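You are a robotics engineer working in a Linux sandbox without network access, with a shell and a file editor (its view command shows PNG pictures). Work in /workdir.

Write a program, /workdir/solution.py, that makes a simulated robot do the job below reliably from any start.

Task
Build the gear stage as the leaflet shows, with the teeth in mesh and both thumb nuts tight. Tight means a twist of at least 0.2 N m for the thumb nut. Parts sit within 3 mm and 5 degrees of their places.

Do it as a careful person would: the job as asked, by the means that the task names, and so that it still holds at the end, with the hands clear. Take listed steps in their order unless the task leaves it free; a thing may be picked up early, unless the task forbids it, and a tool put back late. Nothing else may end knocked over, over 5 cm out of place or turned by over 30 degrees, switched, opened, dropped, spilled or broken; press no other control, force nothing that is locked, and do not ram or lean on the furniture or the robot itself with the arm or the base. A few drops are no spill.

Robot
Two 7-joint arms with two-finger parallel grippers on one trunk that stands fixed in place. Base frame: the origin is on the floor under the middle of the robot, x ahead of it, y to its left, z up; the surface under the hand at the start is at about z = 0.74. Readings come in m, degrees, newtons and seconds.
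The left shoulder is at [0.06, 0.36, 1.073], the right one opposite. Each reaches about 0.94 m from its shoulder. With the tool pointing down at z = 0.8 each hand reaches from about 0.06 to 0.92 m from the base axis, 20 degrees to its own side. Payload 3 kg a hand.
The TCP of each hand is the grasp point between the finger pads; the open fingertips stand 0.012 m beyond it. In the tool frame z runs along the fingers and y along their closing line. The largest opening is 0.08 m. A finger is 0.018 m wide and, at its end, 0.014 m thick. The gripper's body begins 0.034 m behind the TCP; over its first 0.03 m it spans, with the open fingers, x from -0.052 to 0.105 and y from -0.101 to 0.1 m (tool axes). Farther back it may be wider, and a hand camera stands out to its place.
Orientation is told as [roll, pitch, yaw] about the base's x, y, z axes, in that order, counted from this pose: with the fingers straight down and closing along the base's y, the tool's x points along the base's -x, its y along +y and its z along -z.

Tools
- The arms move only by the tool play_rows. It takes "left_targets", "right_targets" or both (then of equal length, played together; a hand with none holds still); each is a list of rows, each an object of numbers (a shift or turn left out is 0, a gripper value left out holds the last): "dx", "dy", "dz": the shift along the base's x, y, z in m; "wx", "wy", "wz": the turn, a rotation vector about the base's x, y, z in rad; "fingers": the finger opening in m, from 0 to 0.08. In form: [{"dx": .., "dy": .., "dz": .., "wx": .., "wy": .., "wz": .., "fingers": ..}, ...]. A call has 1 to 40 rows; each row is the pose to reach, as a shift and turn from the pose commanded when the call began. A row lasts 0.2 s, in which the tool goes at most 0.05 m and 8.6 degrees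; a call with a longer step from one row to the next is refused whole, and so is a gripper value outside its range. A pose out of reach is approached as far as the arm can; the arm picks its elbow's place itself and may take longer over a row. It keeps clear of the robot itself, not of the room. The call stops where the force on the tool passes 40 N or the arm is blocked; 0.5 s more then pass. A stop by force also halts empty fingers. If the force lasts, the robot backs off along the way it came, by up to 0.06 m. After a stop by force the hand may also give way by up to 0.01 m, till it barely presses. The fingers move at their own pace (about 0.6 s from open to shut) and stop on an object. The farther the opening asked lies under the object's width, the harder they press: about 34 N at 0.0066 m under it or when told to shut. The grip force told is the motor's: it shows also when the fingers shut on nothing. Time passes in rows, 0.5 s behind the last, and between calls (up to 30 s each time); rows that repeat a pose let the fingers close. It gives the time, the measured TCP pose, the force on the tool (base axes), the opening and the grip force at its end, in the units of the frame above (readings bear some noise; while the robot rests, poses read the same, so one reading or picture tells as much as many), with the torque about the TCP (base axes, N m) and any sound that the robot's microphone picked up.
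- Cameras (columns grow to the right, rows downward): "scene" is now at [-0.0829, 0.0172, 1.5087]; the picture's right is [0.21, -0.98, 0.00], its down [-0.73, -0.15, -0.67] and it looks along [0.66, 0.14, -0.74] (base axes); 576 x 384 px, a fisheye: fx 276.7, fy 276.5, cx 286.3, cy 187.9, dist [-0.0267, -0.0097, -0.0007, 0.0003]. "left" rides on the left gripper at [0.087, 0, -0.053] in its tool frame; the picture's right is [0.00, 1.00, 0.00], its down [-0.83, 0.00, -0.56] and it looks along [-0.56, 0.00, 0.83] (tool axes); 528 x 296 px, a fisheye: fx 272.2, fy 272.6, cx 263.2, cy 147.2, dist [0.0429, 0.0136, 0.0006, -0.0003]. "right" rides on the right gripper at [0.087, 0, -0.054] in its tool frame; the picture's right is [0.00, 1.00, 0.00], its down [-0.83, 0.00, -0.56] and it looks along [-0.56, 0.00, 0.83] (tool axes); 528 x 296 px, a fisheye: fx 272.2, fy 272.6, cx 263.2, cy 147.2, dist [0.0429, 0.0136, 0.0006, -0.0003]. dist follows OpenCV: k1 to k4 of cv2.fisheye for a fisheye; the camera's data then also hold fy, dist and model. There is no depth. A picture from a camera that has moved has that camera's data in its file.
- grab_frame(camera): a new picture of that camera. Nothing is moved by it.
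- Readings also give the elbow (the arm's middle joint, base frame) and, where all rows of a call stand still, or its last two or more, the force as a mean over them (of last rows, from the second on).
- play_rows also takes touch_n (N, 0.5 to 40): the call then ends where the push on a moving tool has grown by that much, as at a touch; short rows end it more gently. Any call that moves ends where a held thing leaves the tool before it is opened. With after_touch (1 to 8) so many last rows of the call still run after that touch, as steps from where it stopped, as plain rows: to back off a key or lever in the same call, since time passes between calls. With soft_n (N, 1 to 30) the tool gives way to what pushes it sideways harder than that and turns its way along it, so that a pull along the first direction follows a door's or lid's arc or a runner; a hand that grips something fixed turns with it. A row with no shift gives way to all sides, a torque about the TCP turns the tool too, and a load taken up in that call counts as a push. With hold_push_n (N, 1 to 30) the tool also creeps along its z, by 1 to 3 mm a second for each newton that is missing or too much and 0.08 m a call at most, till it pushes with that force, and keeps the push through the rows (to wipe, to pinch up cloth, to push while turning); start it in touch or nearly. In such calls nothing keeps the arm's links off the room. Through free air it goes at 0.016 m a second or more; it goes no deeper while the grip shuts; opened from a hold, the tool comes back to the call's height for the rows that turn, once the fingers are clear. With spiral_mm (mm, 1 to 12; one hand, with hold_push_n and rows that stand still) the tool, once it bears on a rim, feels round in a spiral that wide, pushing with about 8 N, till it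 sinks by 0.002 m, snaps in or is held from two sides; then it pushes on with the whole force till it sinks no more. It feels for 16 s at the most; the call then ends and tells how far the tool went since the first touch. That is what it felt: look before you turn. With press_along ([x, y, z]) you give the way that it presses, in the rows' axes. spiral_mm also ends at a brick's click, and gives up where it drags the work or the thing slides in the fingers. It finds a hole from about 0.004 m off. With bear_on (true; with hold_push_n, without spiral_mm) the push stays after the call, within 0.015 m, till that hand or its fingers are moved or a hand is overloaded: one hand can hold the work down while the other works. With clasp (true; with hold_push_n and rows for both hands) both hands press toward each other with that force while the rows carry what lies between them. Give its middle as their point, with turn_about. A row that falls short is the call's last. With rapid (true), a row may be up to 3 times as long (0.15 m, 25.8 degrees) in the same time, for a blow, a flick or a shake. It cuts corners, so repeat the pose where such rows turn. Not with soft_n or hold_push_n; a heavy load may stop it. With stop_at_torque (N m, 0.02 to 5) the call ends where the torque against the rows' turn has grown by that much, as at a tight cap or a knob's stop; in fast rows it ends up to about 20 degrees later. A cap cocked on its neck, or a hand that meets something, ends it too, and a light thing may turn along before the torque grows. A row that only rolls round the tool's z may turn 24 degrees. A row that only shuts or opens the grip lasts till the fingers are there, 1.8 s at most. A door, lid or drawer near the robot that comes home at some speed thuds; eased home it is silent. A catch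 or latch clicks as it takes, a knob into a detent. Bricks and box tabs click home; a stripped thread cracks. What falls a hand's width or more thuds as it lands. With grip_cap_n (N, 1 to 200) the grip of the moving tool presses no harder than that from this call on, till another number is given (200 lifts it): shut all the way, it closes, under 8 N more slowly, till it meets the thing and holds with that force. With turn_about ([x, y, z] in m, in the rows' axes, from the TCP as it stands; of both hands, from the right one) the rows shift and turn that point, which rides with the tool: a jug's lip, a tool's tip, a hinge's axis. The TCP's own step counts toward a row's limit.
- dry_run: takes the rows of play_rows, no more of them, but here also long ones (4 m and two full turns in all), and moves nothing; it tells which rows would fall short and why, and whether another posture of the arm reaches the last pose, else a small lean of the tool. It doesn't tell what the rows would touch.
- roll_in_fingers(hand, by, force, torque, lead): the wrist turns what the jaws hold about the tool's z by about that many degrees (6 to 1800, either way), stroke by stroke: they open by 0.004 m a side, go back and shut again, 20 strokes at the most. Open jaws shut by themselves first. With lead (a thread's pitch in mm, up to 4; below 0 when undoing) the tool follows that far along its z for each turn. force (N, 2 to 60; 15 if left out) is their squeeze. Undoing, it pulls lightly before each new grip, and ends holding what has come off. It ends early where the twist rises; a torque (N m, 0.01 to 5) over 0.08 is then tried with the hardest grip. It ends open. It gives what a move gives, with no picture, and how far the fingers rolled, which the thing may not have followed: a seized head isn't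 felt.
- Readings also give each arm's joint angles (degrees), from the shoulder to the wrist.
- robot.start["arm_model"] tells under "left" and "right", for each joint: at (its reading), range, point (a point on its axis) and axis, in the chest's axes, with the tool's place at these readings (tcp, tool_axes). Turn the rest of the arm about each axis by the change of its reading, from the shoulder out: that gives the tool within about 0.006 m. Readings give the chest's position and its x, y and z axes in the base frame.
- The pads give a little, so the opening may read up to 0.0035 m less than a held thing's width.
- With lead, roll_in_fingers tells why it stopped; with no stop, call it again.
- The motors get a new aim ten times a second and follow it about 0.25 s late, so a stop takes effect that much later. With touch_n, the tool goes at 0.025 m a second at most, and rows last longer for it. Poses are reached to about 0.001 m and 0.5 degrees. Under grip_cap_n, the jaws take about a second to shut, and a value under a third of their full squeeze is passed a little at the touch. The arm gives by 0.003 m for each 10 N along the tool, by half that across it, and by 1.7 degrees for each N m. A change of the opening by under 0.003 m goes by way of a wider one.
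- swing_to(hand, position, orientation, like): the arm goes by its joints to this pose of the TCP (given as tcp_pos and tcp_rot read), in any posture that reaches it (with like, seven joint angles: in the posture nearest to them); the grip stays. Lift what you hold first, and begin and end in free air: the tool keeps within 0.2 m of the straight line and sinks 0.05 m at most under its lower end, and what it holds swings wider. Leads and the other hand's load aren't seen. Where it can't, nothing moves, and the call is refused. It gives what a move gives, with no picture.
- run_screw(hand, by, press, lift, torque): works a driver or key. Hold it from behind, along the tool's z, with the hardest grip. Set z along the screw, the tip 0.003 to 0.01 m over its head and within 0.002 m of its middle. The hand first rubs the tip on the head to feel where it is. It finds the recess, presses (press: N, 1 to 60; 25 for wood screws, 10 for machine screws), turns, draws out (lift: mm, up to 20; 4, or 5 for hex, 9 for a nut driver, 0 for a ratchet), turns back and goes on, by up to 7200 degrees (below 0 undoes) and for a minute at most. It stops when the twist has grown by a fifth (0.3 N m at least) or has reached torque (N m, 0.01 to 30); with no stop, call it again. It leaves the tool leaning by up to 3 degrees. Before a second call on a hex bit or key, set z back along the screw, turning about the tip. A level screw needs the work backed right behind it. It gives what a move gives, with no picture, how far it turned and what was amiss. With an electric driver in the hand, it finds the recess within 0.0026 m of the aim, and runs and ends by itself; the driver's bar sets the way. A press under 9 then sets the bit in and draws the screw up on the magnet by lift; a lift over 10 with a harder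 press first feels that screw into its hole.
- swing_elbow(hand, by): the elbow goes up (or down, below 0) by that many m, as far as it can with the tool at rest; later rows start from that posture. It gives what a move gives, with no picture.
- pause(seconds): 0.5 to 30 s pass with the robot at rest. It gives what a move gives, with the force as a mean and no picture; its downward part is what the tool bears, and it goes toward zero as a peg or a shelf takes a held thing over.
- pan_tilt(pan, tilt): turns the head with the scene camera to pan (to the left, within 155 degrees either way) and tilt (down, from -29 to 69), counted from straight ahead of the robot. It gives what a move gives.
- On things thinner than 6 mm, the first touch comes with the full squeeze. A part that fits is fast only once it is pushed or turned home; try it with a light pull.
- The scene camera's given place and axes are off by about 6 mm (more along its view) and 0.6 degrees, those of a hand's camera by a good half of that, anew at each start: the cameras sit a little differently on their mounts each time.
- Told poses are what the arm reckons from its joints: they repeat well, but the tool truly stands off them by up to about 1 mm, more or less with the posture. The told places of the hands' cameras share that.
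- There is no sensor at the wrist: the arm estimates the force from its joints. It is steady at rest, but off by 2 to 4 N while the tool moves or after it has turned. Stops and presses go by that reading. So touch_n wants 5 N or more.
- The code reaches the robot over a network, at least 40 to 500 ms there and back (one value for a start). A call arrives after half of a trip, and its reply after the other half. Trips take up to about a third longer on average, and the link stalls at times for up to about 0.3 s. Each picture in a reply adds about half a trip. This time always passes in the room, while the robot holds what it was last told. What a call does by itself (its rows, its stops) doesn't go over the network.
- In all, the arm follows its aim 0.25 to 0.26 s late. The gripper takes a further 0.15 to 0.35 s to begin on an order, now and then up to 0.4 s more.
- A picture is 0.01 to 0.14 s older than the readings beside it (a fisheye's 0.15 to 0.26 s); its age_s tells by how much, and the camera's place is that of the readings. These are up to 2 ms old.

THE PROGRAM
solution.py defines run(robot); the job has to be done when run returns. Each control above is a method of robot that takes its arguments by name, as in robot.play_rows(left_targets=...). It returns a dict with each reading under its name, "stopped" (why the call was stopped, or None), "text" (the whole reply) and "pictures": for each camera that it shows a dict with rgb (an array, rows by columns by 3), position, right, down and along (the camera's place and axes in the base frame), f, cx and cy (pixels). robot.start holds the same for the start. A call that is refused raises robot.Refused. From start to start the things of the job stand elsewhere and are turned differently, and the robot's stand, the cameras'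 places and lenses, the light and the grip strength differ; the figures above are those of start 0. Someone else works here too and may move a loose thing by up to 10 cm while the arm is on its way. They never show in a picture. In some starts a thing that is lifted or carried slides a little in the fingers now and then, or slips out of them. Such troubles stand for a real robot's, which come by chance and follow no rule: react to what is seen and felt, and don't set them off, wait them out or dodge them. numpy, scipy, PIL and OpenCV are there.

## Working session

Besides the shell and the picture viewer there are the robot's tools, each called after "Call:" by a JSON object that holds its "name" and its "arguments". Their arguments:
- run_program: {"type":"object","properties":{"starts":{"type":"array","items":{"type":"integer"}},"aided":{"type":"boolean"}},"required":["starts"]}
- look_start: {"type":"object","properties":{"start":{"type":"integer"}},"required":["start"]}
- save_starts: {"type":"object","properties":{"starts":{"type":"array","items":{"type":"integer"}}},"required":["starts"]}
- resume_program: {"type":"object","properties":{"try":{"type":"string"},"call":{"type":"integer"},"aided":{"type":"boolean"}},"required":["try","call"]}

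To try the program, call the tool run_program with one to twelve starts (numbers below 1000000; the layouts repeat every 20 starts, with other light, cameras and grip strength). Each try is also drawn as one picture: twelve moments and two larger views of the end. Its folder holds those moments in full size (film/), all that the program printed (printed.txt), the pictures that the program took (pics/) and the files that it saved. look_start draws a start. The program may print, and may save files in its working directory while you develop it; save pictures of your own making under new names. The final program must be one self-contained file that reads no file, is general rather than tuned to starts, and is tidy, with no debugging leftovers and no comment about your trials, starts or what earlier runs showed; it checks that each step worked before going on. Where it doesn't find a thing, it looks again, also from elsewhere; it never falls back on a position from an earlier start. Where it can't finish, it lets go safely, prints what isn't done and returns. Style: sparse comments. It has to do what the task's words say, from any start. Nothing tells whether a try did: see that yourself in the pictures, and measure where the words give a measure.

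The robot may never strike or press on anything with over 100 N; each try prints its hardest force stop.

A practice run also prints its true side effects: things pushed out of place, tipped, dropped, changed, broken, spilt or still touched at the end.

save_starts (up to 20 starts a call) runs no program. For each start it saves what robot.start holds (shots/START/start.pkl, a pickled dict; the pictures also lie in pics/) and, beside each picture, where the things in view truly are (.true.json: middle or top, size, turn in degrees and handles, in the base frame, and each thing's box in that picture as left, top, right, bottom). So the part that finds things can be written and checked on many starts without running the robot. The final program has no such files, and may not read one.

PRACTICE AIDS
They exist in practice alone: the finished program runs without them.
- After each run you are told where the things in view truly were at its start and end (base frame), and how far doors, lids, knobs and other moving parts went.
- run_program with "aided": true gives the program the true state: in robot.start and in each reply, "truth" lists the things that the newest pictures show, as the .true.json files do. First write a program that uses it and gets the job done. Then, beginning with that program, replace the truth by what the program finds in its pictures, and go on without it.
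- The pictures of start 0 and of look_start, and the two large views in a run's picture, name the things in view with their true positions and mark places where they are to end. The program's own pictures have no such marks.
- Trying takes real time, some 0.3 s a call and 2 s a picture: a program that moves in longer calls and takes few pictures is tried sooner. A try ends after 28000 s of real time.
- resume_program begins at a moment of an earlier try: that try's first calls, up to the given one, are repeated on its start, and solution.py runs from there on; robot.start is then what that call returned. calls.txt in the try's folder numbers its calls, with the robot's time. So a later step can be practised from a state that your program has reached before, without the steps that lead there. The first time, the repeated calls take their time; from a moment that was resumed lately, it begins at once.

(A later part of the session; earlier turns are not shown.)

```bash
cd /workdir && cat src/e_parts.py src/f_hand.py
```

```text
def teeth(radius, count):
    spoke = (np.arange(count) + 0.5 * (count > 14)) * 2 * np.pi / count
    tooth = np.array([(radius - 0.0044, -0.0016), (radius - 0.0004, -0.0008), (radius - 0.0004, 0.0008), (radius - 0.0044, 0.0016)])
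    return np.vstack([tooth @ turn(UP * a)[:2, :2].T for a in spoke])


def outline_of(kind):
    if kind == "bar":
        return Outline(*bar_edges(0))
    if kind == "pin":
        return Outline(contour(0.005, -0.0266, 0.0266), *[loop(circle(0.005), face * 0.0266, face) for face in (1, -1)],
                       *[loop(circle(0.0033, sides=12), face * 0.029, face, outward=-1) for face in (1, -1)])
    tiers, bore = SHAPES[kind]
    pieces = []
    for radius, bottom, top, count in tiers:
        rim = teeth(radius, count) if count else circle(radius)
        pieces += [loop(rim, top, 1, piece=0.006, sort=TOOTHED if count else PLAIN), loop(rim, bottom, -1, piece=0.006, sort=TOOTHED if count else PLAIN)]
        pieces += [] if count else [contour(radius, bottom, top)]
    for z, face in (tiers[0][1], -1), (tiers[-1][2], 1):
        middle, along, *faces = loop(circle(bore, sides=14), z, face, outward=-1)
        pieces.append((middle, along * (3 if kind == "nut" else 1.5), *faces))
    if kind == "nut":
        middle, along, first, second, _ = contour(*tiers[-1][:3], sides=16, piece=0.006)
        pieces.append((middle, along / 2, first, first, np.zeros(len(middle))))
    radius, bottom, top, count = max(tiers)
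    return Outline(*pieces, disc=(radius - (0.0045 if count else 0.0005), (bottom + top) / 2) if len(tiers) > 1 else None, balance=0.8)


def core_of(kind):
    """Points within a part, whose pixels have its colour from whatever side it is seen."""
    if kind == "bar":
        return np.array([(x, y, 0) for x in (-0.009, 0.009) for y in np.linspace(-0.1, 0.1, 8)])
    if kind == "pin":
        return np.outer(np.linspace(-0.025, 0.025, 8), UP)
    radius, bottom, top, _ = max(SHAPES[kind][0])
    return np.column_stack([circle(0.68 * radius, sides=10), (bottom + top) / 2 + (top - bottom) * np.tile([0.2, -0.2], 5)])


def rim_of(kind):
    """Points on which a part may rest."""
    if kind == "bar":
        return box_skin(-np.array(BAR_HALF), BAR_HALF, 0.008)
    rings = [(r * 0.97, z) for r, bottom, top, _ in SHAPES[kind][0] for z in np.linspace(bottom, top, 2 + int((top - bottom) / 0.015))]
    rings += [(r * share, z) for r, z in (rings[0], rings[-1]) for share in ((0.6, 0.2) if r > 0.02 else (0.45,) if r > 0.01 else ())]
    return np.array([(*xy, z) for r, z in rings for xy in circle(r, sides=int(6 + 450 * r))])


KINDS = (*SHAPES, "bar")
OUTLINES, CORES, RIMS = ({kind: make(kind) for kind in KINDS} for make in (outline_of, core_of, rim_of))
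HALVES = {kind: rim[:, 2].max() for kind, rim in RIMS.items()}
SKETCHES = {kind: outline.thinned(3) for kind, outline in OUTLINES.items()}


def tinge(kind, views, frames):
    """For each view and frame: the shares of a part's core that have its colour, that count, and that are in the picture."""
    return np.array([v.at(v.colour(kind), frames.out(CORES[kind])).mean(1) for v in views]).transpose(2, 0, 1)


def likeness(kind, views, frames, blur):
    """How well the views bear out a part at each of the frames, by its edges and its colour."""
    found, due = np.sum([(SKETCHES if blur > 1.5 else OUTLINES)[kind].agreement(v, frames, blur) for v in views], 0)
    tint, seen, shown = tinge(kind, views, frames)
    usual = sum(share * v.FOCAL / np.linalg.norm(frames.pos - v.camera.pos, axis=1) for share, v in zip(shown, views))
    # A standing pin mirrors the ground and has no colour of its own.
    off_colour = np.maximum(0.75 - tint.sum(0) / (seen.sum(0) + 0.1), 0) * (kind != "pin")
    return found / np.sqrt((due + 20) * (usual * OUTLINES[kind].length + 20)) - 0.4 * off_colour


def band(view, frames, blur, along, across):
    """How much of the edges runs with a pin's axis, at these distances along it and across the line of sight."""
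    side = unit(np.cross(frames.axis, frames.pos - view.camera.pos))
    along, across = (g.reshape(-1, 1) for g in np.meshgrid(along, across))
    points = frames.pos[:, None] + along * frames.axis[:, None] + (across + 0.0012 * side[:, None, 2:]) * side[:, None]
    dx, dy = unit(np.diff(view.pixels(view.camera.into(frames.out([-0.01 * UP, 0.01 * UP]))), axis=1)[:, 0]).T
    found = view.at(view.field(blur), points).mean(1)
    return found[:, 0] * (dx * dx - dy * dy) + found[:, 1] * 2 * dx * dy


def loose_likeness(kind, views, frames, blur):
    """Any straight edge is like a pin's, so all views must agree on a loose one, and its edges must end where it does."""
    if kind != "pin":
        return likeness(kind, views, frames, blur)
    lying, across = np.abs(frames.axis[:, 2]).mean() < 0.8, np.linspace(-0.0035, 0.0035, 6)
    blur = max(blur, 1.5 * lying)
    ends = np.mean([[band(v, frames, blur, np.multiply(end, (0.03, 0.034, 0.04)), across) for end in (1, -1)] for v in views], 0)
    if lying:
        # A lying pin shows a band of gleams rather than an outline.
        along, (tint, seen, _) = np.linspace(-0.025, 0.025, 8), tinge(kind, views, frames).sum(1)
        each = [band(v, frames, blur, along, across) - 0.25 * band(v, frames, blur, along, (-0.008, 0.008)) for v in views]
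        each = each / np.sqrt(seen / len(views) + 0.1) - 0.2 * np.maximum(0.75 - tint / (seen + 0.1), 0)
    else:
        each = [0.7 * likeness(kind, [v], frames, blur) for v in views]
    return (np.mean(each, 0) + np.min(each, 0) - 2 * ends.max(0).clip(-0.05)) * (0.7 if len(views) > 1 else 0.45)


class Relief:
    """The heights of the known things over the table, to tell where a part can rest."""

    CELL, HALF = 0.002, 300

    def __init__(self, board, solids):
        self.board, heights = board, np.zeros((2 * self.HALF + 1,) * 2, np.float32)
        for solid in solids:
            points = board.into(solid.corners())
            outline = cv2.convexHull(np.round(points[:, :2] / self.CELL + self.HALF).astype(np.int32))
            heights = np.maximum(heights, cv2.fillConvexPoly(np.zeros_like(heights), outline, float(points[:, 2].max())))
        self.heights = np.dstack([cv2.erode(heights, np.ones((3, 3))), cv2.dilate(heights, np.ones((3, 3)))])

    def under(self, points):
        """The least and the greatest height close to each point."""
        cells = np.clip(np.round(self.board.into(points)[..., :2] / self.CELL) + self.HALF, 0, 2 * self.HALF).astype(int)
        return self.heights[cells[..., 1], cells[..., 0]] + self.board.pos[2]

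    def settle(self, kind, frames):
        rim = frames.out(RIMS[kind])
        frames.pos[:, 2] += (self.under(rim)[..., 0] - rim[..., 2]).max(1)

    def unrest(self, kind, frames):
        """How far a part at each frame sinks into something, or lacks support on some side of its middle."""
        rim = frames.out(RIMS[kind])
        gaps = rim[..., 2:] - self.under(rim)
        on_side = (rim - frames.pos[:, None])[..., :2] @ circle(1.0, sides=8).T > -0.003
        return np.maximum(-gaps[..., 0].min(1), np.where(on_side, gaps[..., 1:], 1.0).min(1).max(1))


def postures(kind):
    """Axes for the ways in which a part may lie."""
    if kind == "bar":
        return yawed(np.arange(0, 180, 4))
    tiers = SHAPES[kind][0]
    leans = (52, 70, 80, 90) if kind == "pin" else (0, 14, 32, 52, 70, 90) + (110, 128, 148, 166, 180) * (len(tiers) > 1)
    around = 36 if kind == "pin" else 18
    turns = [(lean, b) for lean in leans for b in np.linspace(0, 360, 1 + int(around * np.sin(np.radians(lean)) ** 0.6), False)]
    return Rotation.from_euler("yz", turns, degrees=True).as_matrix()


def moved(frame, p):
    """Frames shifted by p[:3], tipped by p[3:5] and spun by p[5], the turns about their own axes."""
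    return Frame(frame.pos + p[..., :3], frame.axes @ turn(p[..., 3:6] * (1, 1, 0)) @ turn(p[..., 3:6] * UP))


def polish(kind, score, shift, tip):
    """Climbs to the best shift, tip and spin of a part, trying every phase of its teeth on the way."""
    counts = [count for *_, count in SHAPES.get(kind, [[]])[0] if count]
    spread = np.array([*np.broadcast_to(shift, 3), *np.broadcast_to(tip, 2), 0.02 * (kind == "bar")])
    best, _ = climb(lambda p: score(p, 1.5), spread, 8)
    if counts:
        spread[5] = 0.7 / max(counts)
        crowd = np.tile([best, 0 * best], (300, 1)) + np.random.default_rng(1).standard_normal((600, 6)) * spread * 0.5
        crowd[:, 5] = np.linspace(0, 2 * np.pi / min(counts), len(crowd))
        best = crowd[score(crowd, 0).argmax()]
    return climb(lambda p: score(p, 0), spread * 0.4, 16, start=best)


def refine(kind, views, frame, relief):
    def score(p, blur):
        frames = moved(frame, p)
        return loose_likeness(kind, views, frames, blur) - (50 if kind == "pin" else 20) * np.maximum(relief.unrest(kind, frames) - 0.0012, 0)

    tip = 0.0 if kind == "pin" and lean_of(frame.axis) < 5 else min(0.15, 0.002 / np.linalg.norm(RIMS[kind], axis=1).max())
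    best, value = polish(kind, score, 0.002, tip)
    return value, moved(frame, best)


def showing(views, points):
    return [v for v in views if v.at(np.uint8(v.open), points[None]).any()]


def search(kind, views, relief, spots, most=6):
    """The likeliest places of a part near the spots (x, y), as (score, frame), the best first."""
    points = np.column_stack([spots, np.zeros(len(spots))])
    points[:, 2] = relief.under(points)[:, 0] + 0.007
    ring = np.column_stack([circle(0.7 * np.abs(CORES[kind][:, 0]).max() + 0.003, sides=8), np.zeros(8)])
    tint, seen, _ = sum(v.at(v.colour(kind), points + ring[:, None]).mean(0) for v in views).T
    busy = sum(v.at(v.clutter(kind in ("pin", "bar")), points + ring[:, None]).mean(0) for v in views) / (seen + 0.1)
    busy *= (seen > 0.6) & (tint > 0.4 * seen)
    likely, axes = points[busy > max(0.02, np.sort(busy)[-900:][0])], postures(kind)
    batches = [(chunk, axes) for chunk in np.array_split(likely, len(likely) * len(axes) // 4000 + 1)]
    if kind == "pin":
        batches += [(chunk, yawed([0])) for chunk in np.array_split(points, len(points) // 4000 + 1)]
    tried, size = [], np.linalg.norm(RIMS[kind], axis=1).max()
    for chunk, axes in (batch for batch in batches if len(batch[0])):
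        frames = Frame(np.repeat(chunk, len(axes), 0), np.tile(axes, (len(chunk), 1, 1)))
        relief.settle(kind, frames)
        frames, near = frames[relief.unrest(kind, frames) < 0.003 + 0.1 * size], showing(views, chunk)
        tried += [(loose_likeness(kind, near, frames, 2), frames.pos, frames.axes)] if near and len(frames.pos) else []
    if not tried:
        return []
    scores, pos, axes = (np.concatenate(c) for c in zip(*tried))
    lean = np.digitize(lean_of(axes[..., 2]), (5, 40, 80, 100, 140))
    found, reach = [], max(0.013, 0.8 * size)
    while len(found) < most and scores.max() > 0.03:
        here = np.linalg.norm(pos - pos[scores.argmax()], axis=1) < reach
        firsts = [np.where(here & (lean == c), scores, -1).argmax() for c in np.unique(lean[here])]
        near = showing(views, pos[None, scores.argmax()])
        fits = [refine(kind, near, Frame(pos[i], axes[i]), relief) for i in firsts if near and scores[i] > 0.3 * scores.max()]
        found.append(max(fits, key=lambda fit: fit[0], default=(0.0, None)))
        scores[here] = -1
    return sorted((fit for fit in found if fit[0] > 0), key=lambda fit: -fit[0])


def fit_standing(kind, views, frame):
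    """Fits a part that stands on or in a socket, at the frame or somewhat above; returns the score and the frame."""
    rises = np.outer(np.arange(0, 0.015, 0.001), np.eye(6)[2])
    starts = rises[[0, likeness(kind, views, moved(frame, rises), 1.5).argmax()]]

    def score(p, blur):
        return likeness(kind, views, moved(frame, p), blur) - 0.01 * ((p[:, :3] / (0.001, 0.001, 0.006)) ** 2).sum(1)

    value, best = best_polish(kind, score, starts, (0.0008, 0.0008, 0.0012), 0.0)
    return value, moved(frame, best)


def best_polish(kind, score, starts, shift, tip):
    fits = [polish(kind, lambda p, blur: score(p + start, blur), shift, tip) for start in starts]
    return max(((value, p + start) for (p, value), start in zip(fits, starts)), key=lambda fit: fit[0])


def fit_held(kind, view, held):
    """Fits a part between the pads, where it may have slid or tipped; returns the score and its frame in the tool's."""
    tip, slide = np.abs(held.axes[1, :2]), np.eye(6)
    slide[:3, :3] = np.cross((0, 1, 0), -held.axis), (0, 1, 0), -held.axis
    usual = np.array([0.0003, 0.0005, 0.002, 0.03, 0.03] if kind == "bar" else [0.0005, 0.0005, 0.01, 0.012, 0.012])

    def score(p, blur):
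        doubt = np.log1p(((p[:, :5] / usual) ** 2).sum(1))
        return likeness(kind, [view], view.tool.times(moved(held, p @ slide)), blur) - 0.03 * doubt

    slides = np.array([(x, 0, z, *(tip * a), 0) for x, z in grid((0, 0.005), (0.012, 0.011), 0.002) for a in np.arange(-5, 6) / 10])
    starts = np.zeros(6), slides[score(slides, 1.5).argmax()]
    value, best = best_polish(kind, score, starts, (0.0006, 0.0003, 0.002), 0.015 * tip)
    return value, moved(held, best * (1, 0, 1, 1, 1, 0) @ slide)


def rested(kind, frame, relief):
    """The frame set exactly upright, level or upside down, if the part can rest that way where it lies."""
    if kind == "bar" or len(SHAPES[kind][0]) == 1:
        frame = Frame(frame.pos, frame.axes @ TOOL_DOWN) if frame.axis[2] < 0 else frame
    lean = lean_of(frame.axis)
    off = np.radians(90 * round(lean / 90) - lean)
    even = frame.nudged([[0, 0, 0, *(off * unit(np.cross(UP, frame.axis)))]])
    relief.settle(kind, even)
    fits = abs(off) * np.linalg.norm(RIMS[kind], axis=1).max() < 0.003 and abs(off) < 0.2
    return even[0] if fits and abs(even.pos[0, 2] - frame.pos[2]) < 0.004 and relief.unrest(kind, even)[0] < 0.001 else frame


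PARKING, PARKED_JOINTS = (0.35, 0.75, 1.06), [-15, -12, -37, 131, -9, 59, -47]


class Trouble(Exception):
    """A step did not go as it should."""


class Stuck(Exception):
    """The job cannot go on."""


class Hand:
    """One arm, with the pose last commanded: a position and (roll, pitch, yaw), the yaw not wrapped."""

    def __init__(self, robot, side):
        self.robot, self.side, self.reply, self.eye = robot, side, robot.start, None
        self.sign = 1 if side == "left" else -1
        model = robot.start["arm_model"][side]
        self.shoulder = np.array(model["point"][0]) + robot.start["chest position"]
        self.wrist_range = model["range"][6]
        self.failed = []
        self.resync()

    def read(self, name):
        return self.reply[f"{self.side}_{name}"]

    @property
    def tool(self):
        return Frame(self.read("tcp_pos"), tool_axes(self.read("tcp_rot")))

    def azimuth(self, pos):
        return np.degrees(np.arctan2(pos[..., 1] - self.shoulder[1], pos[..., 0] - self.shoulder[0]))

    def easy_yaw(self, pos):
        """The yaw at which the wrist is in the middle of its range."""
        return self.azimuth(pos) + self.sign * np.mean(self.wrist_range)

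    def resync(self):
        self.pos, self.angles = np.array(self.read("tcp_pos")), np.array(self.read("tcp_rot"))
        by_wrist = self.azimuth(self.pos) + self.sign * self.read("joint angles")[6]
        self.angles[2] += 360 * round((by_wrist - self.angles[2]) / 360)

    def strain(self, tools):
        """A cost that grows near the arm's shortest and longest reach and near the other shoulder, and is infinite beyond."""
        wrist = tools.pos - 0.21 * tools.axis
        own, other = (np.linalg.norm(wrist[..., :2] - self.shoulder[:2] * (1, side), axis=-1) for side in (1, -1))
        height = wrist[..., 2] - self.shoulder[2]
        near, far = np.hypot(own - 0.088, height.clip(0)), np.hypot(own - 0.088, height)
        cost = np.interp(near, (0.205, 0.26, 0.45), (1.0, 0.05, 0.0)) + np.interp(far, (0.45, 0.66, 0.71), (0.0, 0.15, 1.0))
        return np.where((near > 0.205) & (far < 0.71) & (other > 0.18), cost + np.interp(other, (0.18, 0.22), (0.6, 0.0)), np.inf)

    def stances(self, tools):
        """The angles for each tool frame, and what it costs to take it."""
        angles = Rotation.from_matrix(tools.axes @ TOOL_DOWN).as_euler("xyz", degrees=True)
        middle = self.easy_yaw(tools.pos)
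        twist = (angles[:, 2] - middle + 180) % 360 - 180
        angles[:, 2] = middle + twist
        spare = np.ptp(self.wrist_range) / 2 - np.abs(twist) - 0.3 * lean_of(-tools.axis)
        cost = self.strain(tools) + np.abs(angles[:, 2] - self.angles[2]) / 1000 + np.clip(40 - spare, 0, None) / 200
        for pos, bad in self.failed:
            cost += 0.7 * np.exp(-np.linalg.norm(tools.pos - pos, axis=1) / 0.05 - np.linalg.norm(angles - bad, axis=1) / 40)
        return angles, np.where(spare > 15, cost, np.inf)

    def play(self, poses, fingers=None, **options):
        """Plays poses as rows; tells whether they all ran."""
        for first in range(0, len(poses), 22):
            batch, start, rows = poses[first:first + 22], tool_axes(self.angles), []
            for pos, angles in batch:
                spin = Rotation.from_matrix(tool_axes(angles) @ start.T).as_rotvec()
                rows.append(dict(zip(("dx", "dy", "dz", "wx", "wy", "wz"), map(float, (*(pos - self.pos), *spin)))))
                if fingers is not None:
                    rows[-1]["fingers"] = float(np.clip(fingers, 0, 0.08))
            self.reply = self.robot.play_rows(**{f"{self.side}_targets": rows}, **options)
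            stopped = self.reply["stopped"] or ("out of reach" in self.reply["text"] and "out of reach")
            if stopped and "row's line" in stopped and "touch_n" in options:
                way = unit(batch[-1][0] - self.pos)
                self.pos = self.pos + way * ((self.tool.pos - self.pos) @ way)
            elif stopped:
                self.resync()
            else:
                self.pos, self.angles = batch[-1]
            if stopped:
                return False
        return True

    def go(self, pos=None, angles=None, fingers=None, step=0.04, degrees=8, via=(), **options):
        poses, here = [], (self.pos, self.angles)
        for there in (*via, (pos, angles)):
            there = [np.array(old if new is None else new, float) for old, new in zip(here, there)]
            poses += between(here, there, step, degrees)
            here = there
        return self.play(poses, fingers, **options)

    def rise(self, height):
        return self.go(self.pos + height * UP, step=0.02)

    def feel(self, z, force=8):
        """Goes slowly down to that height; tells whether it touched something on the way."""
        return not self.go(np.append(self.pos[:2], z), step=0.003, touch_n=force)

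    def grip(self, opening, **options):
        self.play([(self.pos, self.angles)], opening, **options)

    def grips(self, width):
        return -0.0045 < self.read("opening") - width < 0.002

    @property
    def swivel(self):
        """The turn of the upper arm, which drifts as the hand moves about."""
        return self.read("joint angles")[2]

    def unwind(self, pos):
        self.reply = self.robot.swing_to(hand=self.side, position=list(pos), orientation=[0, 0, 0], like=PARKED_JOINTS)
        self.resync()

    def look(self):
        picture = self.robot.grab_frame(camera=self.side)["pictures"][self.side]
        self.eye = self.eye or Eye(picture)
        return View(picture, self.eye, self.read("tcp_pos"), self.read("opening"))


def between(a, b, step, degrees):
    count = int(max(1, np.ceil(np.linalg.norm(b[0] - a[0]) / step), np.ceil(np.abs(b[1] - a[1]).sum() / degrees)))
    return [(a[0] + (b[0] - a[0]) * f, a[1] + (b[1] - a[1]) * f) for f in np.arange(1, count + 1) / count]
```

```bash
cd /workdir && cat src/c_view.py src/d_kit.py; cat evalshove.py dev.py devhook.py drops.py d_flip.py
```

```text
class View:
    """A hand camera's picture, straightened, with the direction of its edges as doubled angles."""

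    FOCAL, SIZE = 300.0, (840, 480)
    CENTRE = np.array(SIZE) / 2

    def __init__(self, picture, eye, tcp, opening):
        axes = np.column_stack([picture[k] for k in ("right", "down", "along")])
        self.eye, self.tool = eye, Frame(tcp, Rotation.from_matrix(axes @ eye.told.axes.T).as_matrix())
        self.image = cv2.remap(picture["rgb"], *eye.maps, cv2.INTER_CUBIC, borderMode=cv2.BORDER_REPLICATE)
        self.seen = eye.inside & ~self.cover(eye.mount.inverse(), finger_hulls(opening), 4)
        self.open, self.fields = self.seen, {}

    def without(self, solids):
        """This view with the known things blanked out."""
        rest = copy.copy(self)
        rest.seen = self.seen & ~self.cover(self.camera.inverse(), [s.corners() for s in solids], 1)
        rest.fields = {0: self.field(0) * rest.seen[..., None]}
        return rest

    @property
    def camera(self):
        return self.tool.times(self.eye.mount)

    def pixels(self, local):
        return local[..., :2] / np.maximum(local[..., 2:], 0.01) * self.FOCAL + self.CENTRE

    def cover(self, frame, hulls, grow=0):
        """The pixels that convex sets of points hide; the frame leads from their axes to the camera's."""
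        mask = np.zeros(self.SIZE[::-1], np.uint8)
        for points in hulls:
            local = frame.out(points)
            if (local[:, 2] > 0.01).sum() > 2:
                outline = cv2.convexHull(np.round(self.pixels(local[local[:, 2] > 0.01])).astype(np.int32))
                cv2.fillConvexPoly(mask, outline, 1)
        return cv2.dilate(mask, np.ones((2 * grow + 1,) * 2, np.uint8)) > 0

    def field(self, blur):
        if blur not in self.fields:
            self.fields[blur] = cv2.GaussianBlur(self.field(0), (0, 0), blur) if blur else self.edges()
        return self.fields[blur]

    def colour(self, name):
        """Three layers: where the picture has that colour, where it counts, and where it shows the room."""
        if name not in self.fields:
            smooth = cv2.GaussianBlur(np.float32(self.image) + 8, (0, 0), 1.0) * self.eye.gain
            tint = np.log(smooth / smooth[..., 1:2])
            tests = zip((tint[..., 0], tint[..., 2], smooth[..., 1] - 8), COLOURS[name])
            match = np.all([(low <= value) & (value <= high) for value, (low, high) in tests], 0)
            self.fields[name] = cv2.GaussianBlur(np.float32(np.dstack([match & self.seen, self.seen, self.open])), (0, 0), 1.0)
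        return self.fields[name]

    def clutter(self, straight):
        """Where strong edges lie close together: of many directions as on a round part, or straight ones too."""
        strong = cv2.GaussianBlur(self.field(0) * np.clip(self.field(0)[..., 2:3] / 0.2 - 1.3, 0, 1), (0, 0), 6)
        return strong[..., 2] - (0 if straight else 0.9 * np.hypot(strong[..., 0], strong[..., 1]))

    def at(self, image, points):
        return lookup(image, self.pixels(self.camera.into(points)))

    def edges(self):
        def slopes(blur):
            smooth = cv2.GaussianBlur(np.float32(self.image), (0, 0), blur)
            return cv2.Scharr(smooth, -1, 1, 0) / 32, cv2.Scharr(smooth, -1, 0, 1) / 32

        gx, gy = slopes(0.8)
        xx, yy, xy = (gx * gx).sum(2), (gy * gy).sum(2), (gx * gy).sum(2)
        peak = cv2.GaussianBlur(cv2.dilate(xx + yy, np.ones((3, 3))), (0, 0), 1.0)
        shading = sum((g * g).sum(2) for g in slopes(3.0))
        grain = 6 * np.median((xx + yy)[self.eye.inside]) + 3
        scale = self.seen * np.clip(1 - shading / (peak + 1e-6), 0, 1) / (peak + grain)
        return np.float32(np.dstack([(yy - xx) * scale, -2 * xy * scale, (xx + yy) * scale, self.seen]))


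class Eye:
    """A hand camera's lens, its white balance by a picture of the table, and its mount as told and as found."""

    def __init__(self, picture):
        pixels = picture["rgb"].reshape(-1, 3) + 8.0
        light = pixels[np.argsort(pixels[:, 1])[len(pixels) // 2:-len(pixels) // 10]]
        self.gain = np.float32((167, 168, 160) / np.median(light, 0))
        self.told = self.mount = Frame(CAMERA_PLACE, Rotation.from_euler("xz", (-34.2, 90), degrees=True).as_matrix())
        lens = np.array([[picture["f"], 0, picture["cx"]], [0, picture["fy"], picture["cy"]], [0, 0, 1]])
        plain = np.array([[View.FOCAL, 0, View.CENTRE[0]], [0, View.FOCAL, View.CENTRE[1]], [0, 0, 1]])
        self.maps = cv2.fisheye.initUndistortRectifyMap(lens, np.array(picture["dist"], float), np.eye(3), plain,
                                                        View.SIZE, cv2.CV_32FC1)
        height, width = picture["rgb"].shape[:2]
        self.inside = (np.abs(self.maps[0] - width / 2) < width / 2 - 3) & (np.abs(self.maps[1] - height / 2) < height / 2 - 3)


def finger_hulls(opening):
    a = opening / 2
    tip = corners((-0.009, a, -0.01), (0.009, a + 0.0145, 0.012))
    root = np.vstack([corners((-0.0105, a + 0.002, -0.012), (0.0105, a + 0.017, 0.0)),
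                      corners((-0.0105, a + 0.006, -0.037), (0.0105, a + 0.03, -0.03))])
    return [points * (1, side, 1) for points in (tip, root) for side in (1, -1)]


def corners(low, high):
    return np.array(list(itertools.product(*zip(low, high))), float)


def lookup(image, pixels):
    """The image's values at a table of pixel positions; OpenCV takes only so many columns at once."""
    blocks = np.array_split(np.float32(pixels), pixels.shape[1] // 32000 + 1, axis=1)
    return np.concatenate([cv2.remap(image, block, None, cv2.INTER_LINEAR) for block in blocks], axis=1)


PLAIN, ROUND, TOOTHED = range(3)


class Outline:
    """Short pieces of a thing's edges, each between two faces; a fold in a round wall shows only as its contour."""

    def __init__(self, *pieces, disc=None, balance=0.0):
        self.disc, self.balance = disc, balance
        self.middle, self.along, self.first, self.second, self.sort = (np.float32(np.concatenate(c)) for c in zip(*pieces))
        self.length = 0.5 * np.linalg.norm(self.along[self.sort != ROUND], axis=1).sum()

    def shown(self, eye):
        """Which pieces each eye sees; the disc (radius, height) hides what lies behind it."""
        first, second = (eye @ n.T > (n * self.middle).sum(1) for n in (self.first, self.second))
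        shown = np.where(self.sort == ROUND, first ^ second, first | second)
        if self.disc:
            x, y, z = self.middle.T
            share = (self.disc[1] - z) / (eye[:, 2:] - z + 1e-9)
            shown &= (share < 0) | (np.hypot(x + share * (eye[:, :1] - x), y + share * (eye[:, 1:2] - y)) > self.disc[0])
        return shown

    def thinned(self, stride):
        return Outline([c[::stride] for c in (self.middle, self.along * stride, self.first, self.second, self.sort)], disc=self.disc, balance=self.balance)

    def agreement(self, view, frames, blur, camera=None):
        """For each frame, the length in pixels of the edges that the view bears out, and of all it should show."""
        local = (camera or view.camera).inverse().times(frames)
        axes, eye = np.float32(local.axes.swapaxes(1, 2)), np.float32(local.inverse().pos)
        middle, along = self.middle @ axes + np.float32(local.pos[:, None]), self.along @ axes
        depth = np.maximum(middle[..., 2], 0.01)
        x, y = middle[..., 0] / depth, middle[..., 1] / depth
        dx, dy = along[..., 0] - x * along[..., 2], along[..., 1] - y * along[..., 2]
        found = lookup(view.field(blur), np.dstack([x, y]) * np.float32(view.FOCAL) + np.float32(view.CENTRE))
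        square = dx * dx + dy * dy + 1e-12
        length = self.shown(eye) * np.sqrt(square) * (view.FOCAL / depth)
        cos, sin = (dx * dx - dy * dy) / square, 2 * dx * dy / square
        match = found[..., 0] * cos + found[..., 1] * sin
        if blur > 1 and TOOTHED in self.sort:
            mixed = found[..., 2] - np.hypot(found[..., 0], found[..., 1])
            match = np.where(self.sort == TOOTHED, 0.5 * match + mixed, match)
        return [part.sum(1) - self.balance * np.hypot((part * cos).sum(1), (part * sin).sum(1))
                for part in (length * match, length * found[..., 3])]


def loop(polygon, z, face, outward=1, piece=0.004, sort=PLAIN):
    """The edge where a level face (facing up for 1, down for -1) meets the wall round an anticlockwise polygon."""
    a = np.column_stack([polygon, np.full(len(polygon), z)])
    side = np.roll(a, -1, 0) - a
    count = np.ceil(np.linalg.norm(side, axis=1) / piece).astype(int)
    index = np.repeat(np.arange(len(a)), count)
    share = np.concatenate([(np.arange(n) + 0.5) / n for n in count])[:, None]
    middle, along = a[index] + side[index] * share, side[index] / count[index, None]
    wall = unit(middle * (1, 1, 0)) if sort == TOOTHED else unit(np.cross(along, UP))
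    flat = np.tile(UP * face, (len(index), 1))
    return middle, along, flat, wall if outward > 0 else flat, np.full(len(index), sort)


def contour(radius, bottom, top, xy=(0, 0), sides=20, piece=0.005):
    count = int(np.ceil((top - bottom) / piece))
    angle, z = (g.ravel() for g in np.meshgrid(np.arange(sides) * 2 * np.pi / sides, (np.arange(count) + 0.5) / count))
    spoke = [np.column_stack([np.cos(angle + d), np.sin(angle + d), 0 * angle]) for d in (0, np.pi / sides, -np.pi / sides)]
    middle = spoke[0] * radius + np.column_stack([0 * z + xy[0], 0 * z + xy[1], bottom + z * (top - bottom)])
    return middle, np.tile(UP * (top - bottom) / count, (len(z), 1)), spoke[1], spoke[2], np.full(len(z), ROUND)


def circle(radius, xy=(0, 0), sides=20):
    angle = np.arange(sides) * 2 * np.pi / sides
    return np.column_stack([np.cos(angle), np.sin(angle)]) * radius / np.cos(np.pi / sides) + xy


def rectangle(half, xy=(0, 0)):
    return np.array([(1, 1), (-1, 1), (-1, -1), (1, -1)]) * half[:2] + xy


def climb(score, spread, rounds=25, crowd=48, start=None):
    """The parameters with the best score, found by an evolution strategy that adapts its covariance."""
    spread = np.asarray(spread, float)
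    random = np.random.default_rng(1)
    mean, shape = np.zeros(len(spread)) if start is None else np.array(start, float), np.eye(len(spread))
    weights = np.log(crowd // 4 + 0.5) - np.log(np.arange(1, crowd // 4 + 1))
    weights /= weights.sum()
    for _ in range(rounds):
        steps = random.standard_normal((crowd // 2, len(spread))) @ np.linalg.cholesky(shape).T
        steps = np.vstack([steps, -steps])
        best = steps[np.argsort(-score(mean + steps * spread))[:len(weights)]]
        mean = mean + weights @ best * spread
        shape = 0.6 * shape + 0.4 * (best.T * weights) @ best + 1e-12 * np.eye(len(spread))
    return mean, float(score(mean[None])[0])


LEVEL = np.array([1, 1, 0, 0, 0, 4.0])
SHEET = Frame((0, 0, 0), turn((0, LEAFLET_LEAN - np.pi / 2, 0)))


def plate_edges():
    edges = [loop(rectangle((0.042, 0.1084)), PLATE_RIM, 1, piece=0.008), loop(rectangle((0.0076, 0.0192), LABEL), PLATE_RIM, 1)]
    for y in AXLES.values():
        edges += [loop(circle(0.0111, (0, y)), BUSH_TOP - 0.0003, 1), contour(0.0111, PLATE_RIM + 0.003, BUSH_TOP, (0, y))]
    return edges


def bar_edges(z):
    holes = [circle(0.0044 if y in STUDS else 0.0053, (0, y), 12) for y in (*STUDS, *AXLES.values())]
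    edges = [loop(rectangle(BAR_HALF), z + face * BAR_HALF[2], face, piece=0.007) for face in (1, -1)]
    return edges + [loop(hole, z + face * BAR_HALF[2], face, outward=-1) for hole in holes for face in (1, -1)]


def leaflet_outline():
    """The sheet's border, and the panel and the bar of its picture from above."""
    boxes = ((0.149, 0.211), (0.153, 0)), ((0.0345, 0.088), (0.0495, -0.1015)), ((0.012, 0.087), (0.05, -0.102))
    loops = [loop(rectangle(*box), 0, 1, outward=-1, piece=0.012) for box in boxes]
    return Outline(*[(*map(SHEET.out, vectors), sort) for *vectors, sort in loops])


def board_probes(half, middle, on, off):
    """Points that have the board's colour or not, as (colour, points, weights): on the plate, and so far out from a border."""
    on, off = ([loop(rectangle(np.add(half, d), middle), BOARD_TOP, 1, piece=0.06)[0] for d in steps] for steps in (on, off))
    on, off = np.vstack(on), np.vstack([*off, raised(grid((0, 0), (0.03, 0.09), 0.03), PLATE_RIM)])
    return [("board", np.vstack([on, off]), np.repeat([1.0, -1.0], [len(on), len(off)]))]


def leaflet_probes():
    """The like for the red bars and the blue gears in the leaflet's pictures."""
    red = np.vstack([np.linspace((0.05, -0.045), (0.05, -0.16), 12), np.linspace((0.076, 0.14), (0.067, 0.065), 8),
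                     np.linspace((0.157, -0.02), (0.148, -0.085), 4)])
    blue = np.array([(0.141, 0.16), (0.141, 0.142), (0.053, 0.083), (0.053, 0.069), (0.033, -0.135), (0.067, -0.135), (0.116, 0.012)])
    return [(colour, SHEET.out(raised(np.vstack([xy, xy + (d, 0), xy - (d, 0)]), 0)), np.repeat([1.0, -0.5, -0.5], len(xy)))
            for colour, xy, d in (("bar", red, 0.02), ("output gear", blue, 0.022))]


BOARD_EDGE = loop(rectangle((0.1345, 0.3145), (BOARD_X, 0)), BOARD_TOP, 1, piece=0.03)
KIT_OUTLINE, PLATE_OUTLINE, LEAFLET_OUTLINE = Outline(*plate_edges(), BOARD_EDGE), Outline(*plate_edges()), leaflet_outline()
BRIDGED_OUTLINE = Outline(*plate_edges(), *bar_edges(SHOULDER + BAR_HALF[2]))
KIT_PROBES = board_probes(BOARD_HALF, (BOARD_X, 0), (-0.03, -0.012), (0.002, 0.02))
PLATE_PROBES = board_probes(PLATE_HALF, (0, 0), (0.012, 0.022), (-0.004,))


def sharpen(score, spread, blurs=(4, 1.5, 0), rounds=14, crowd=48):
    """Climbs on ever sharper edges; score takes the parameters and the blur."""
    best, value, spread = None, 0.0, np.array(spread, float)
    for blur in blurs:
        best, value = climb(lambda p: score(p, blur), spread, rounds * (1 if blur else 2), crowd, best)
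        spread *= 0.35
    return best, value


def borne_out(outline, views, frames, blur, mounts=None):
    found, due = np.sum([outline.agreement(v, frames, blur, mounts and v.tool.times(mounts)) for v in views], 0)
    return found / (due + 200)


def fit_level(outline, views, frame, spread):
    """Shifts and turns a frame on the table till the edges fit; returns the score and the frame."""
    best, value = sharpen(lambda p, blur: borne_out(outline, views, frame.nudged(p), blur), spread * LEVEL)
    return value, frame.nudged(best)


def locate(outline, probes, views, middle, half):
    """Finds a large thing on the table by its colours and then by its edges; returns a score and its frame."""
    def tinted(frames):
        total = 0.0
        for colour, points, weights in probes:
            tint, seen, _ = sum(v.at(v.colour(colour), frames.out(points)) for v in views).T
            total += weights @ (tint / (seen + 0.1)) / weights[weights > 0].sum() / len(probes)
        return total

    xy = raised(grid(middle, half, 0.012), TABLE_Z)
    batches = [Frame(xy, np.tile(yawed(yaw), (len(xy), 1, 1))) for yaw in range(-44, 45, 4)]
    starts = sorted((frames[tinted(frames).argmax()] for frames in batches), key=lambda f: -tinted(f[None])[0])
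    fits = [fit_level(outline, views, start.nudged(climb(lambda p: tinted(start.nudged(p)), 0.006 * LEVEL, 10)[0]), 0.004)
            for start in starts[:4]]
    return max(((value + tinted(frame[None])[0], frame) for value, frame in fits), key=lambda fit: fit[0])


def calibrate(views, kit):
    """Sets the mount of the camera that took the views; returns the score and the kit as its arm sees it."""
    eye, spread = views[0].eye, np.array([0.004] * 3 + [0.007] * 3 + [0.003, 0.003, 0, 0, 0, 0.01])

    def score(p, blur):
        doubt = 1e-4 * ((p[:, :6] / spread[:6]) ** 2).sum(1)
        return borne_out(KIT_OUTLINE, views, kit.nudged(p[:, 6:]), blur, eye.told.nudged(p[:, :6])) - doubt

    best, value = sharpen(score, spread, rounds=20, crowd=64)
    eye.mount = eye.told.nudged(best[:6])
    return value, kit.nudged(best[6:])
from dev import *
rng=np.random.default_rng(1)
for run,k in (('026_start87',7),('026_start83',3)):
  R=Run(run)
  for x,y,yaw in ((0.107,0,5),(0.115,0,0),(0.085,-0.01,-12),(0.088,0,0),(0.075,0.01,3),(0.058,0,0),(0.066,0.02,-3),(-0.06,0,0),(-0.08,0.01,6),(-0.1,0,0),(0.025,0,0)):
    F=finder(R,k,'right',9); b=F.bench; f=Frame([b.plate.out((x,y,0))],[yawed(yaw)]); b.relief('bar').settle('bar',f); out=[]; f=f[0]
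    for i in range(4):
        bar=Part('bar',f,1); F.hand=F.handiest(f.pos,b.plate.pos+(0,0,.08)); t=time.time()
        if choose_grasp(F.hand,b,bar): out.append('grasp'); break
        p=plan_shove(F.hand,b,bar)
        if p is None: out.append('NONE'); break
        out.append('%s from %s ang %s by %s %.1fs'%(F.hand.side[0],np.round(b.plate.into(p[0][0])*1e3),np.round(p[0][1]),np.round(p[1][:2]*1e3),time.time()-t))
        f=Frame([f.pos+p[1]],[f.axes]); b.relief('bar').settle('bar',f); f=f[0]
    print(x,y,yaw,*out,sep=' | ')
import glob,pickle,time,sys,os,json
src=''.join(open(f).read() for f in sorted(glob.glob('/workdir/src/*.py')))
exec(compile(src,'ALL','exec'),globals())
np.set_printoptions(precision=2,suppress=True,linewidth=160)
DIRS={int(d.split('start')[1]):d for d in sorted(glob.glob('/workdir/runs/008_*')+glob.glob('/workdir/runs/009_*')+glob.glob('/workdir/runs/010_*'))}
NAMES={'brass pinion':'pinion','thumb nut':'nut','axle pin':'pin','bridge bar':'bar'}
class Log:
    def __init__(s,k,mounts=True):
        s.k=k; s.L=pickle.load(open(DIRS[k]+'/log.pkl','rb')); s.eyes={}; s.c={}
        for n,side,p,t,r in s.L: s.eyes.setdefault(side,None); s.eyes[side]=s.eyes[side] or Eye(p)
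        s.truth={}
        for n,side,p,t,r in s.L:
            for o in t or []:
                if o['name'] in('gear plate','gear stage leaflet'): s.truth.setdefault(o['name'],o)
        s.kit=Frame(s.truth['gear plate']['centre'][:2]+[0.74])
        lf=s.truth['gear stage leaflet']; A=yawed(lf['yaw']+90); s.leaf=Frame(np.array(lf['centre'][:2]+[0.74])-0.0965*A[:,0],A)
        s.plates={}
        f='/workdir/tmp/cal%d.pkl'%k
        if mounts and os.path.exists(f):
            for side,(m,kit) in pickle.load(open(f,'rb')).items(): s.eyes[side].mount=Frame(*m); s.plates[side]=Frame(*kit)
    def view(s,i):
        if i not in s.c:
            n,side,p,t,r=s.L[i]; v=View(p,s.eyes[side],r[side+'_tcp_pos'],r[side+'_opening']); v.name,v.side,v.truth,v.r,v.p=n,side,t,r,p; s.c[i]=v
        return s.c[i]
    def views(s,pre,side=None): return [s.view(i) for i,l in enumerate(s.L) if l[0].startswith(pre) and side in(None,l[1])]
def draw(v,items,centre=None,half=None,z=3,camera=None):
    cam=camera or v.camera
    im=cv2.resize(v.image,None,fx=z,fy=z,interpolation=cv2.INTER_CUBIC)
    for o,f,*col in items:
        loc=cam.inverse().times(f); e=loc.inverse().pos
        sh=o.shown(e[None])[0]
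        for u in (v.pixels(loc.out(o.middle[sh]))+0.5)*z-0.5:
            if np.abs(u).max()<1e4: cv2.circle(im,tuple(np.round(u*8).astype(int)),8 if z>1 else 4,col[0] if col else (0,255,0),-1,cv2.LINE_AA,3)
    if centre is not None:
        c=(v.pixels(cam.into(centre))*z).astype(int); h=int(round(half*z)); im=cv2.copyMakeBorder(im,h,h,h,h,0); c=np.clip(c,0,np.array(v.SIZE)*z-2).astype(int); im=im[c[1]:c[1]+2*h,c[0]:c[0]+2*h]
    return np.ascontiguousarray(im[::-1,::-1])
def sheet(ims,cols,f='/workdir/tmp/a.png'):
    ims=list(ims)
    while len(ims)%cols: ims.append(ims[0]*0)
    cv2.imwrite(f,np.vstack([np.hstack(ims[i:i+cols]) for i in range(0,len(ims),cols)])[...,::-1])
def label(im,t): return cv2.putText(im,t,(3,14),0,0.45,(255,255,0),1,cv2.LINE_AA)
def ortho(v,frame,z,x0,x1,y0,y1,res):
    xs=np.arange(x1,x0,-res); ys=np.arange(y1,y0,-res)
    X=np.stack(np.broadcast_arrays(xs[:,None],ys[None,:],z),-1)
    uv=np.float32(v.pixels(v.camera.into(frame.out(X))))
    return cv2.remap(v.image,uv,None,cv2.INTER_CUBIC), lookup(v.field(0),uv)[...,3]
def gridded(im,x0,x1,y0,y1,res,step=0.01):
    o=im.copy()
    for x in np.arange(np.ceil(x0/step),np.floor(x1/step)+1):
        r=int(round((x1-x*step)/res)); cv2.line(o,(0,r),(im.shape[1],r),(0,255,0),1); cv2.putText(im,'%d'%round(x*step*1e3),(2,r-2),0,0.4,(255,255,0))
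    for y in np.arange(np.ceil(y0/step),np.floor(y1/step)+1):
        c=int(round((y1-y*step)/res)); cv2.line(o,(c,0),(c,im.shape[0]),(0,255,0),1); cv2.putText(im,'%d'%round(y*step*1e3),(c+2,12),0,0.4,(255,255,0))
    return cv2.addWeighted(im,.8,o,.2,0)
def true_frame(t,kit=None):
    return Frame(t['centre'],yawed(t['yaw']))
def scenery(G,kit,pins=False):
    return fixture_solids(kit)+ground_solids(kit)[1:]+solids_of('bar',Frame(kit.out([BAR_X,0,0.025])))+[Cylinder(kit,xy,0.005,0,0.067) for xy in HOLDERS]
def tilt_of(kind,f):
    a=float(lean_of(f.axis)); return a if 'gear' in kind or kind=='nut' else min(a,180-a)
def heldframe(v):
    if v.name.startswith('heldpin'): kind,dz='pin',0.024
    else: kind=' '.join(v.name.split()[1:-1]); dz=float(v.name.split()[-1])
    return NAMES.get(kind,kind),Frame((0,0,dz),TOOL_DOWN)
class Run:
    def __init__(s,d):
        s.P,M=pickle.load(open('/workdir/runs/'+d+'/log.pkl','rb')); s.eyes={}; s.plates={}
        for n,side,p,t,r in s.P[:2]: s.eyes[side]=Eye(p)
        for side,m in zip(('right','left'),list(M.values())[-2:]): s.eyes[side].mount=Frame(*m[:2]); s.plates[side]=Frame(*m[2:])
        import re
        l=[l for l in open('/workdir/runs/'+d+'/log.txt') if l.startswith('LOCATE')][1]; v=[float(x) for x in re.findall(r'-?\d+\.\d*',l)]
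        s.leaf=Frame(v[1:4],yawed(v[4]))
    def view(s,i):
        n,side,p,t,r=s.P[i]; v=View(p,s.eyes[side],r[side+'_tcp_pos'],r[side+'_opening']); v.name,v.side,v.truth,v.r=n,side,t,r; return v
    def bench(s,side,n):
        b=Bench(s.plates[side],s.leaf); b.built=[(k,seat) for k,seats in STEPS for seat in seats][:n]; return b
class Stub:
    def __init__(s,k): s.start=pickle.load(open('/workdir/shots/%d/start.pkl'%(k%20),'rb'))
def finder(R,k,side,n):
    F=Builder(Stub(k)); F.bench=R.bench(side,n); F.hand=F.hands[side=='right']; F.plates={h:R.plates[h.side] for h in F.hands}; return F
def loose_from_truth(truth,skip=()):
    out=[]
    for t in truth:
        kind=NAMES.get(t['name'],t['name'])
        if kind in KINDS and kind not in skip: out.append(Part(kind,Frame(t['centre'],yawed(t['yaw']+90) if kind=='bar' else np.eye(3)),1.0))
    return out
def ptx(p,truth):
    T=[t for t in truth if NAMES.get(t['name'],t['name'])==p.kind]; t=min(T,key=lambda t:np.linalg.norm(t['centre']-p.frame.pos)) if T else None
    e=(p.frame.pos-t['centre'])*1e3 if t else np.full(3,99.)
    return '%.2f %s lean %.0f %s'%(p.score,np.round(p.frame.pos,3).tolist(),lean_of(p.frame.axis),'TRUE %s tilt %s'%(np.round(e,1),t['tilt']) if np.linalg.norm(e)<15 else 'false')
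def samples(pattern='*'):
    import re
    for d in sorted(glob.glob('/workdir/runs/%s/log.txt'%pattern)):
        S=[l for l in open(d) if l.startswith('SAMPLE')]
        if S:
            name=d.split('/')[-2]; R=Run(name)
            for l in S:
                m=re.match(r'SAMPLE (\d+) (\d+) (.*)',l); yield R,int(name.split('start')[1]),int(m.group(1)),int(m.group(2)),eval(m.group(3))


import pickle, time, traceback, resource
LOG, PICS = open("log.txt", "w"), []
def log(*a):
    print(*[np.round(x, 4) if isinstance(x, (np.ndarray, float, np.floating)) else x for x in a], file=LOG, flush=True)
np.set_printoptions(suppress=True, linewidth=200)
TRUTH, NAMES = {}, {'pinion': 'brass pinion', 'nut': 'thumb nut', 'pin': 'axle pin', 'bar': 'bridge bar'}
def truth_of(kind, pos):
    T = [t for t in TRUTH.get('now') or [] if t['name'] == NAMES.get(kind, kind)]
    if not T: return ''
    t = min(T, key=lambda t: np.linalg.norm(t['centre'] - pos))
    return 'err %s tilt %s' % (np.round((pos - t['centre']) * 1e3, 1), t['tilt'])
class Spy:
    def __init__(s, r): s.r, s.start, s.Refused, s.n, s.t, s.last = r, r.start, r.Refused, 0, 0, r.start
    def __getattr__(s, name):
        def call(**k):
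            s.n += 1; out = getattr(s.r, name)(**k); s.t = out.get('t', s.t)
            if name == 'grab_frame':
                TRUTH['now'] = out.get('truth'); side = k['camera']
                PICS.append(('%d' % s.n, side, out['pictures'][side], out.get('truth'), {a: b for a, b in s.last.items() if a not in ('pictures', 'text', 'truth', 'arm_model')}))
                log('   #%d pic %d %s' % (s.n, len(PICS) - 1, side))
            else:
                s.last = out; side = k.get('hand') or ('left' if 'left_targets' in k else 'right')
                opts = {a: b for a, b in k.items() if 'targets' not in a}; extra = [l for l in out['text'].split('\n') if not l.startswith(('t:', 'left_', 'right_', 'chest', 'head', 'left joints', 'right joints', 'stops so far'))]
                log('   #%d t%.0f' % (s.n, s.t), side[0], opts or '', *[out[side + '_' + a] for a in ('tcp_pos', 'tcp_rot', 'opening', 'ft_force')], 'q3', out[side + '_joint angles'][2], 'ez', out[side + '_elbow'][2], ' | '.join(extra)[:400])
            return out
        return call
def spy(owner, name, show):
    f = owner[name] if isinstance(owner, dict) else getattr(owner, name)
    def g(*a, **k):
        t = time.process_time(); r = f(*a, **k); log(name.upper(), *show(r, *a), 'cpu %.1f' % (time.process_time() - t)); return r
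    owner.__setitem__(name, g) if isinstance(owner, dict) else setattr(owner, name, g)
def pt(p): return '%s %.2f %s lean %.0f %s' % (p.kind, p.score, np.round(p.frame.pos, 4), lean_of(p.frame.axis), truth_of(p.kind, p.frame.pos))
GL = globals()
spy(GL, 'locate', lambda r, *a: (r[0], r[1].pos, r[1].yaw))
spy(GL, 'calibrate', lambda r, v, k: (r[0], r[1].pos, r[1].yaw, 'mount', (v[0].eye.mount.pos - v[0].eye.told.pos) * 1e3, truth_of('gear plate', r[1].pos), MOUNTS.__setitem__(len(MOUNTS), (v[0].eye.mount.pos, v[0].eye.mount.axes, r[1].pos, r[1].axes))))
MOUNTS = {}
spy(Finder, 'scan', lambda r, s, kind, *a: (kind, *['\n      ' + pt(p) for p in r]))
spy(GL, 'choose_grasp', lambda g, h, b, p: (h.side, p.kind) + ((g.cost, g.hold.plain, g.hold.frame.pos, g.opening, *g.pose) if g else (None,)))
spy(GL, 'fit_held', lambda r, kind, v, h: (kind, r[0], (r[1].pos - h.pos) * 1e3, 'tip %.1f' % np.degrees(np.arccos(min(1, r[1].axis @ h.axis))), truth_of(kind, v.tool.out(r[1].pos))))
spy(GL, 'fit_standing', lambda r, kind, v, f: (kind, len(v), r[0], (r[1].pos - f.pos) * 1e3, truth_of(kind, r[1].pos)))
_follow = Builder.follow_plate
def follow(s, view):
    views, kit = [view.without(s.bench.parts() + solids_of(s.hold.kind, view.tool.times(s.hold.frame)))], s.bench.plate
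    score, fit = fit_level(PLATE_OUTLINE, views, kit, 0.003)
    log('KIT', score, float(borne_out(PLATE_OUTLINE, views, kit[None], 0)[0]), (fit.pos - kit.pos) * 1e3, fit.yaw - kit.yaw); _follow(s, view)
Builder.follow_plate = follow
spy(Builder, 'turn_nut', lambda r, s, d, *a: (d, r))
spy(Finder, 'find_plate', lambda r, s: (s.bench.plate.pos, s.bench.plate.yaw))
_attempt = Builder.attempt
def attempt(s, kind, seats):
    log('ATTEMPT', kind, 't', s.robot.t)
    try: r = _attempt(s, kind, seats)
    except Trouble as e: log('TROUBLE', kind, e); raise
    log('DONE' if r else 'AGAIN', kind); return r
Builder.attempt = attempt
_build = Builder.build
def build(s):
    try: _build(s)
    except Exception as e:
        log('FAILED', traceback.format_exc() if not isinstance(e, (Stuck, Trouble)) else e); raise
Builder.build = build
_run = run
def run(robot):
    r = Spy(robot)
    try: _run(r)
    except Exception: log(traceback.format_exc()); print(traceback.format_exc()[-600:])
    print('t %.0f calls %d pics %d cpu %.0f mem %d' % (r.t, r.n, len(PICS), time.process_time(), resource.getrusage(0).ru_maxrss // 1024))
    pickle.dump((PICS, MOUNTS), open('log.pkl', 'wb'))

RNG, BUILDER = np.random.default_rng(), []
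_init = Builder.__init__
def init(s, robot): _init(s, robot); BUILDER.append(s)
Builder.__init__ = init
_travel = Crew.travel
def travel(s, pos, angles, fingers=None):
    hold, hand = s.hold, s.hand
    if not (hold and hold.plain and DROP.get(hold.kind, 0) > 0 and RNG.random() < CHANCE): return _travel(s, pos, angles, fingers)
    DROP[hold.kind] -= 1
    corners = route(hand, s.bench, (np.array(pos, float), np.array(angles, float)), s.skin())
    hand.go(*corners[0], step=0.02); s.check_hold()
    poses = [corners[0]] + [p for a, b in zip(corners, corners[1:]) for p in between(a, b, 0.03, 8)] + [corners[-1]] * 3
    k = RNG.integers(0, min(len(poses) - 2, 18)); start, rows = tool_axes(hand.angles), []
    for i, (p, a) in enumerate(poses[:k + 3]):
        spin = Rotation.from_matrix(tool_axes(a) @ start.T).as_rotvec()
        rows.append(dict(zip(("dx", "dy", "dz", "wx", "wy", "wz"), map(float, (*(p - hand.pos), *spin))), fingers=hold.width + 0.012 if i >= k else 0.0))
    hand.reply = s.robot.play_rows(**{hand.side + '_targets': rows}); hand.resync(); hand.grip(0.0)
    log('DROP', hold.kind, 'at kit', s.bench.plate.into(poses[min(k + 1, len(poses) - 1)][0])); print('(drop %s)' % hold.kind)
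    s.check_hold()
    raise Trouble('still held')
Crew.travel = travel

RNG = np.random.default_rng()
FLIP = {'pinion': 0.3, 'double gear': 0.4, 'output gear': 0.4, 'short spacer': 0.3, 'long spacer': 0.4, 'nut': 0.7, 'bar': 0.4}
DROPPED = set()
_insert0 = Builder.insert
def insert0(s, seat, mouth):
    hand, hold = s.hand, s.hold; key = (hold.kind, len(s.bench.built))
    if key in DROPPED or RNG.random() > FLIP.get(hold.kind, 0):
        DROPPED.add(key); return _insert0(s, seat, mouth)
    DROPPED.add(key)
    goal = s.bench.plate.out(seat.pos); f = RNG.uniform(0.15, 0.95)
    pos = np.append((hand.pos + f * (goal - hand.pos))[:2], 0.87); pitch = 0 if hold.kind == 'bar' else RNG.choice([0, 30, 45])
    s.travel(pos, (0, pitch, hand.easy_yaw(pos)))
    hand.grip(hold.width + 0.015); hand.grip(0.0)
    log('DROP', hold.kind, 'pitch', pitch, 'at kit', s.bench.plate.into(pos)); print('(drop %s)' % hold.kind)
    s.check_hold(); raise Trouble('still held')
Builder.insert = insert0
```

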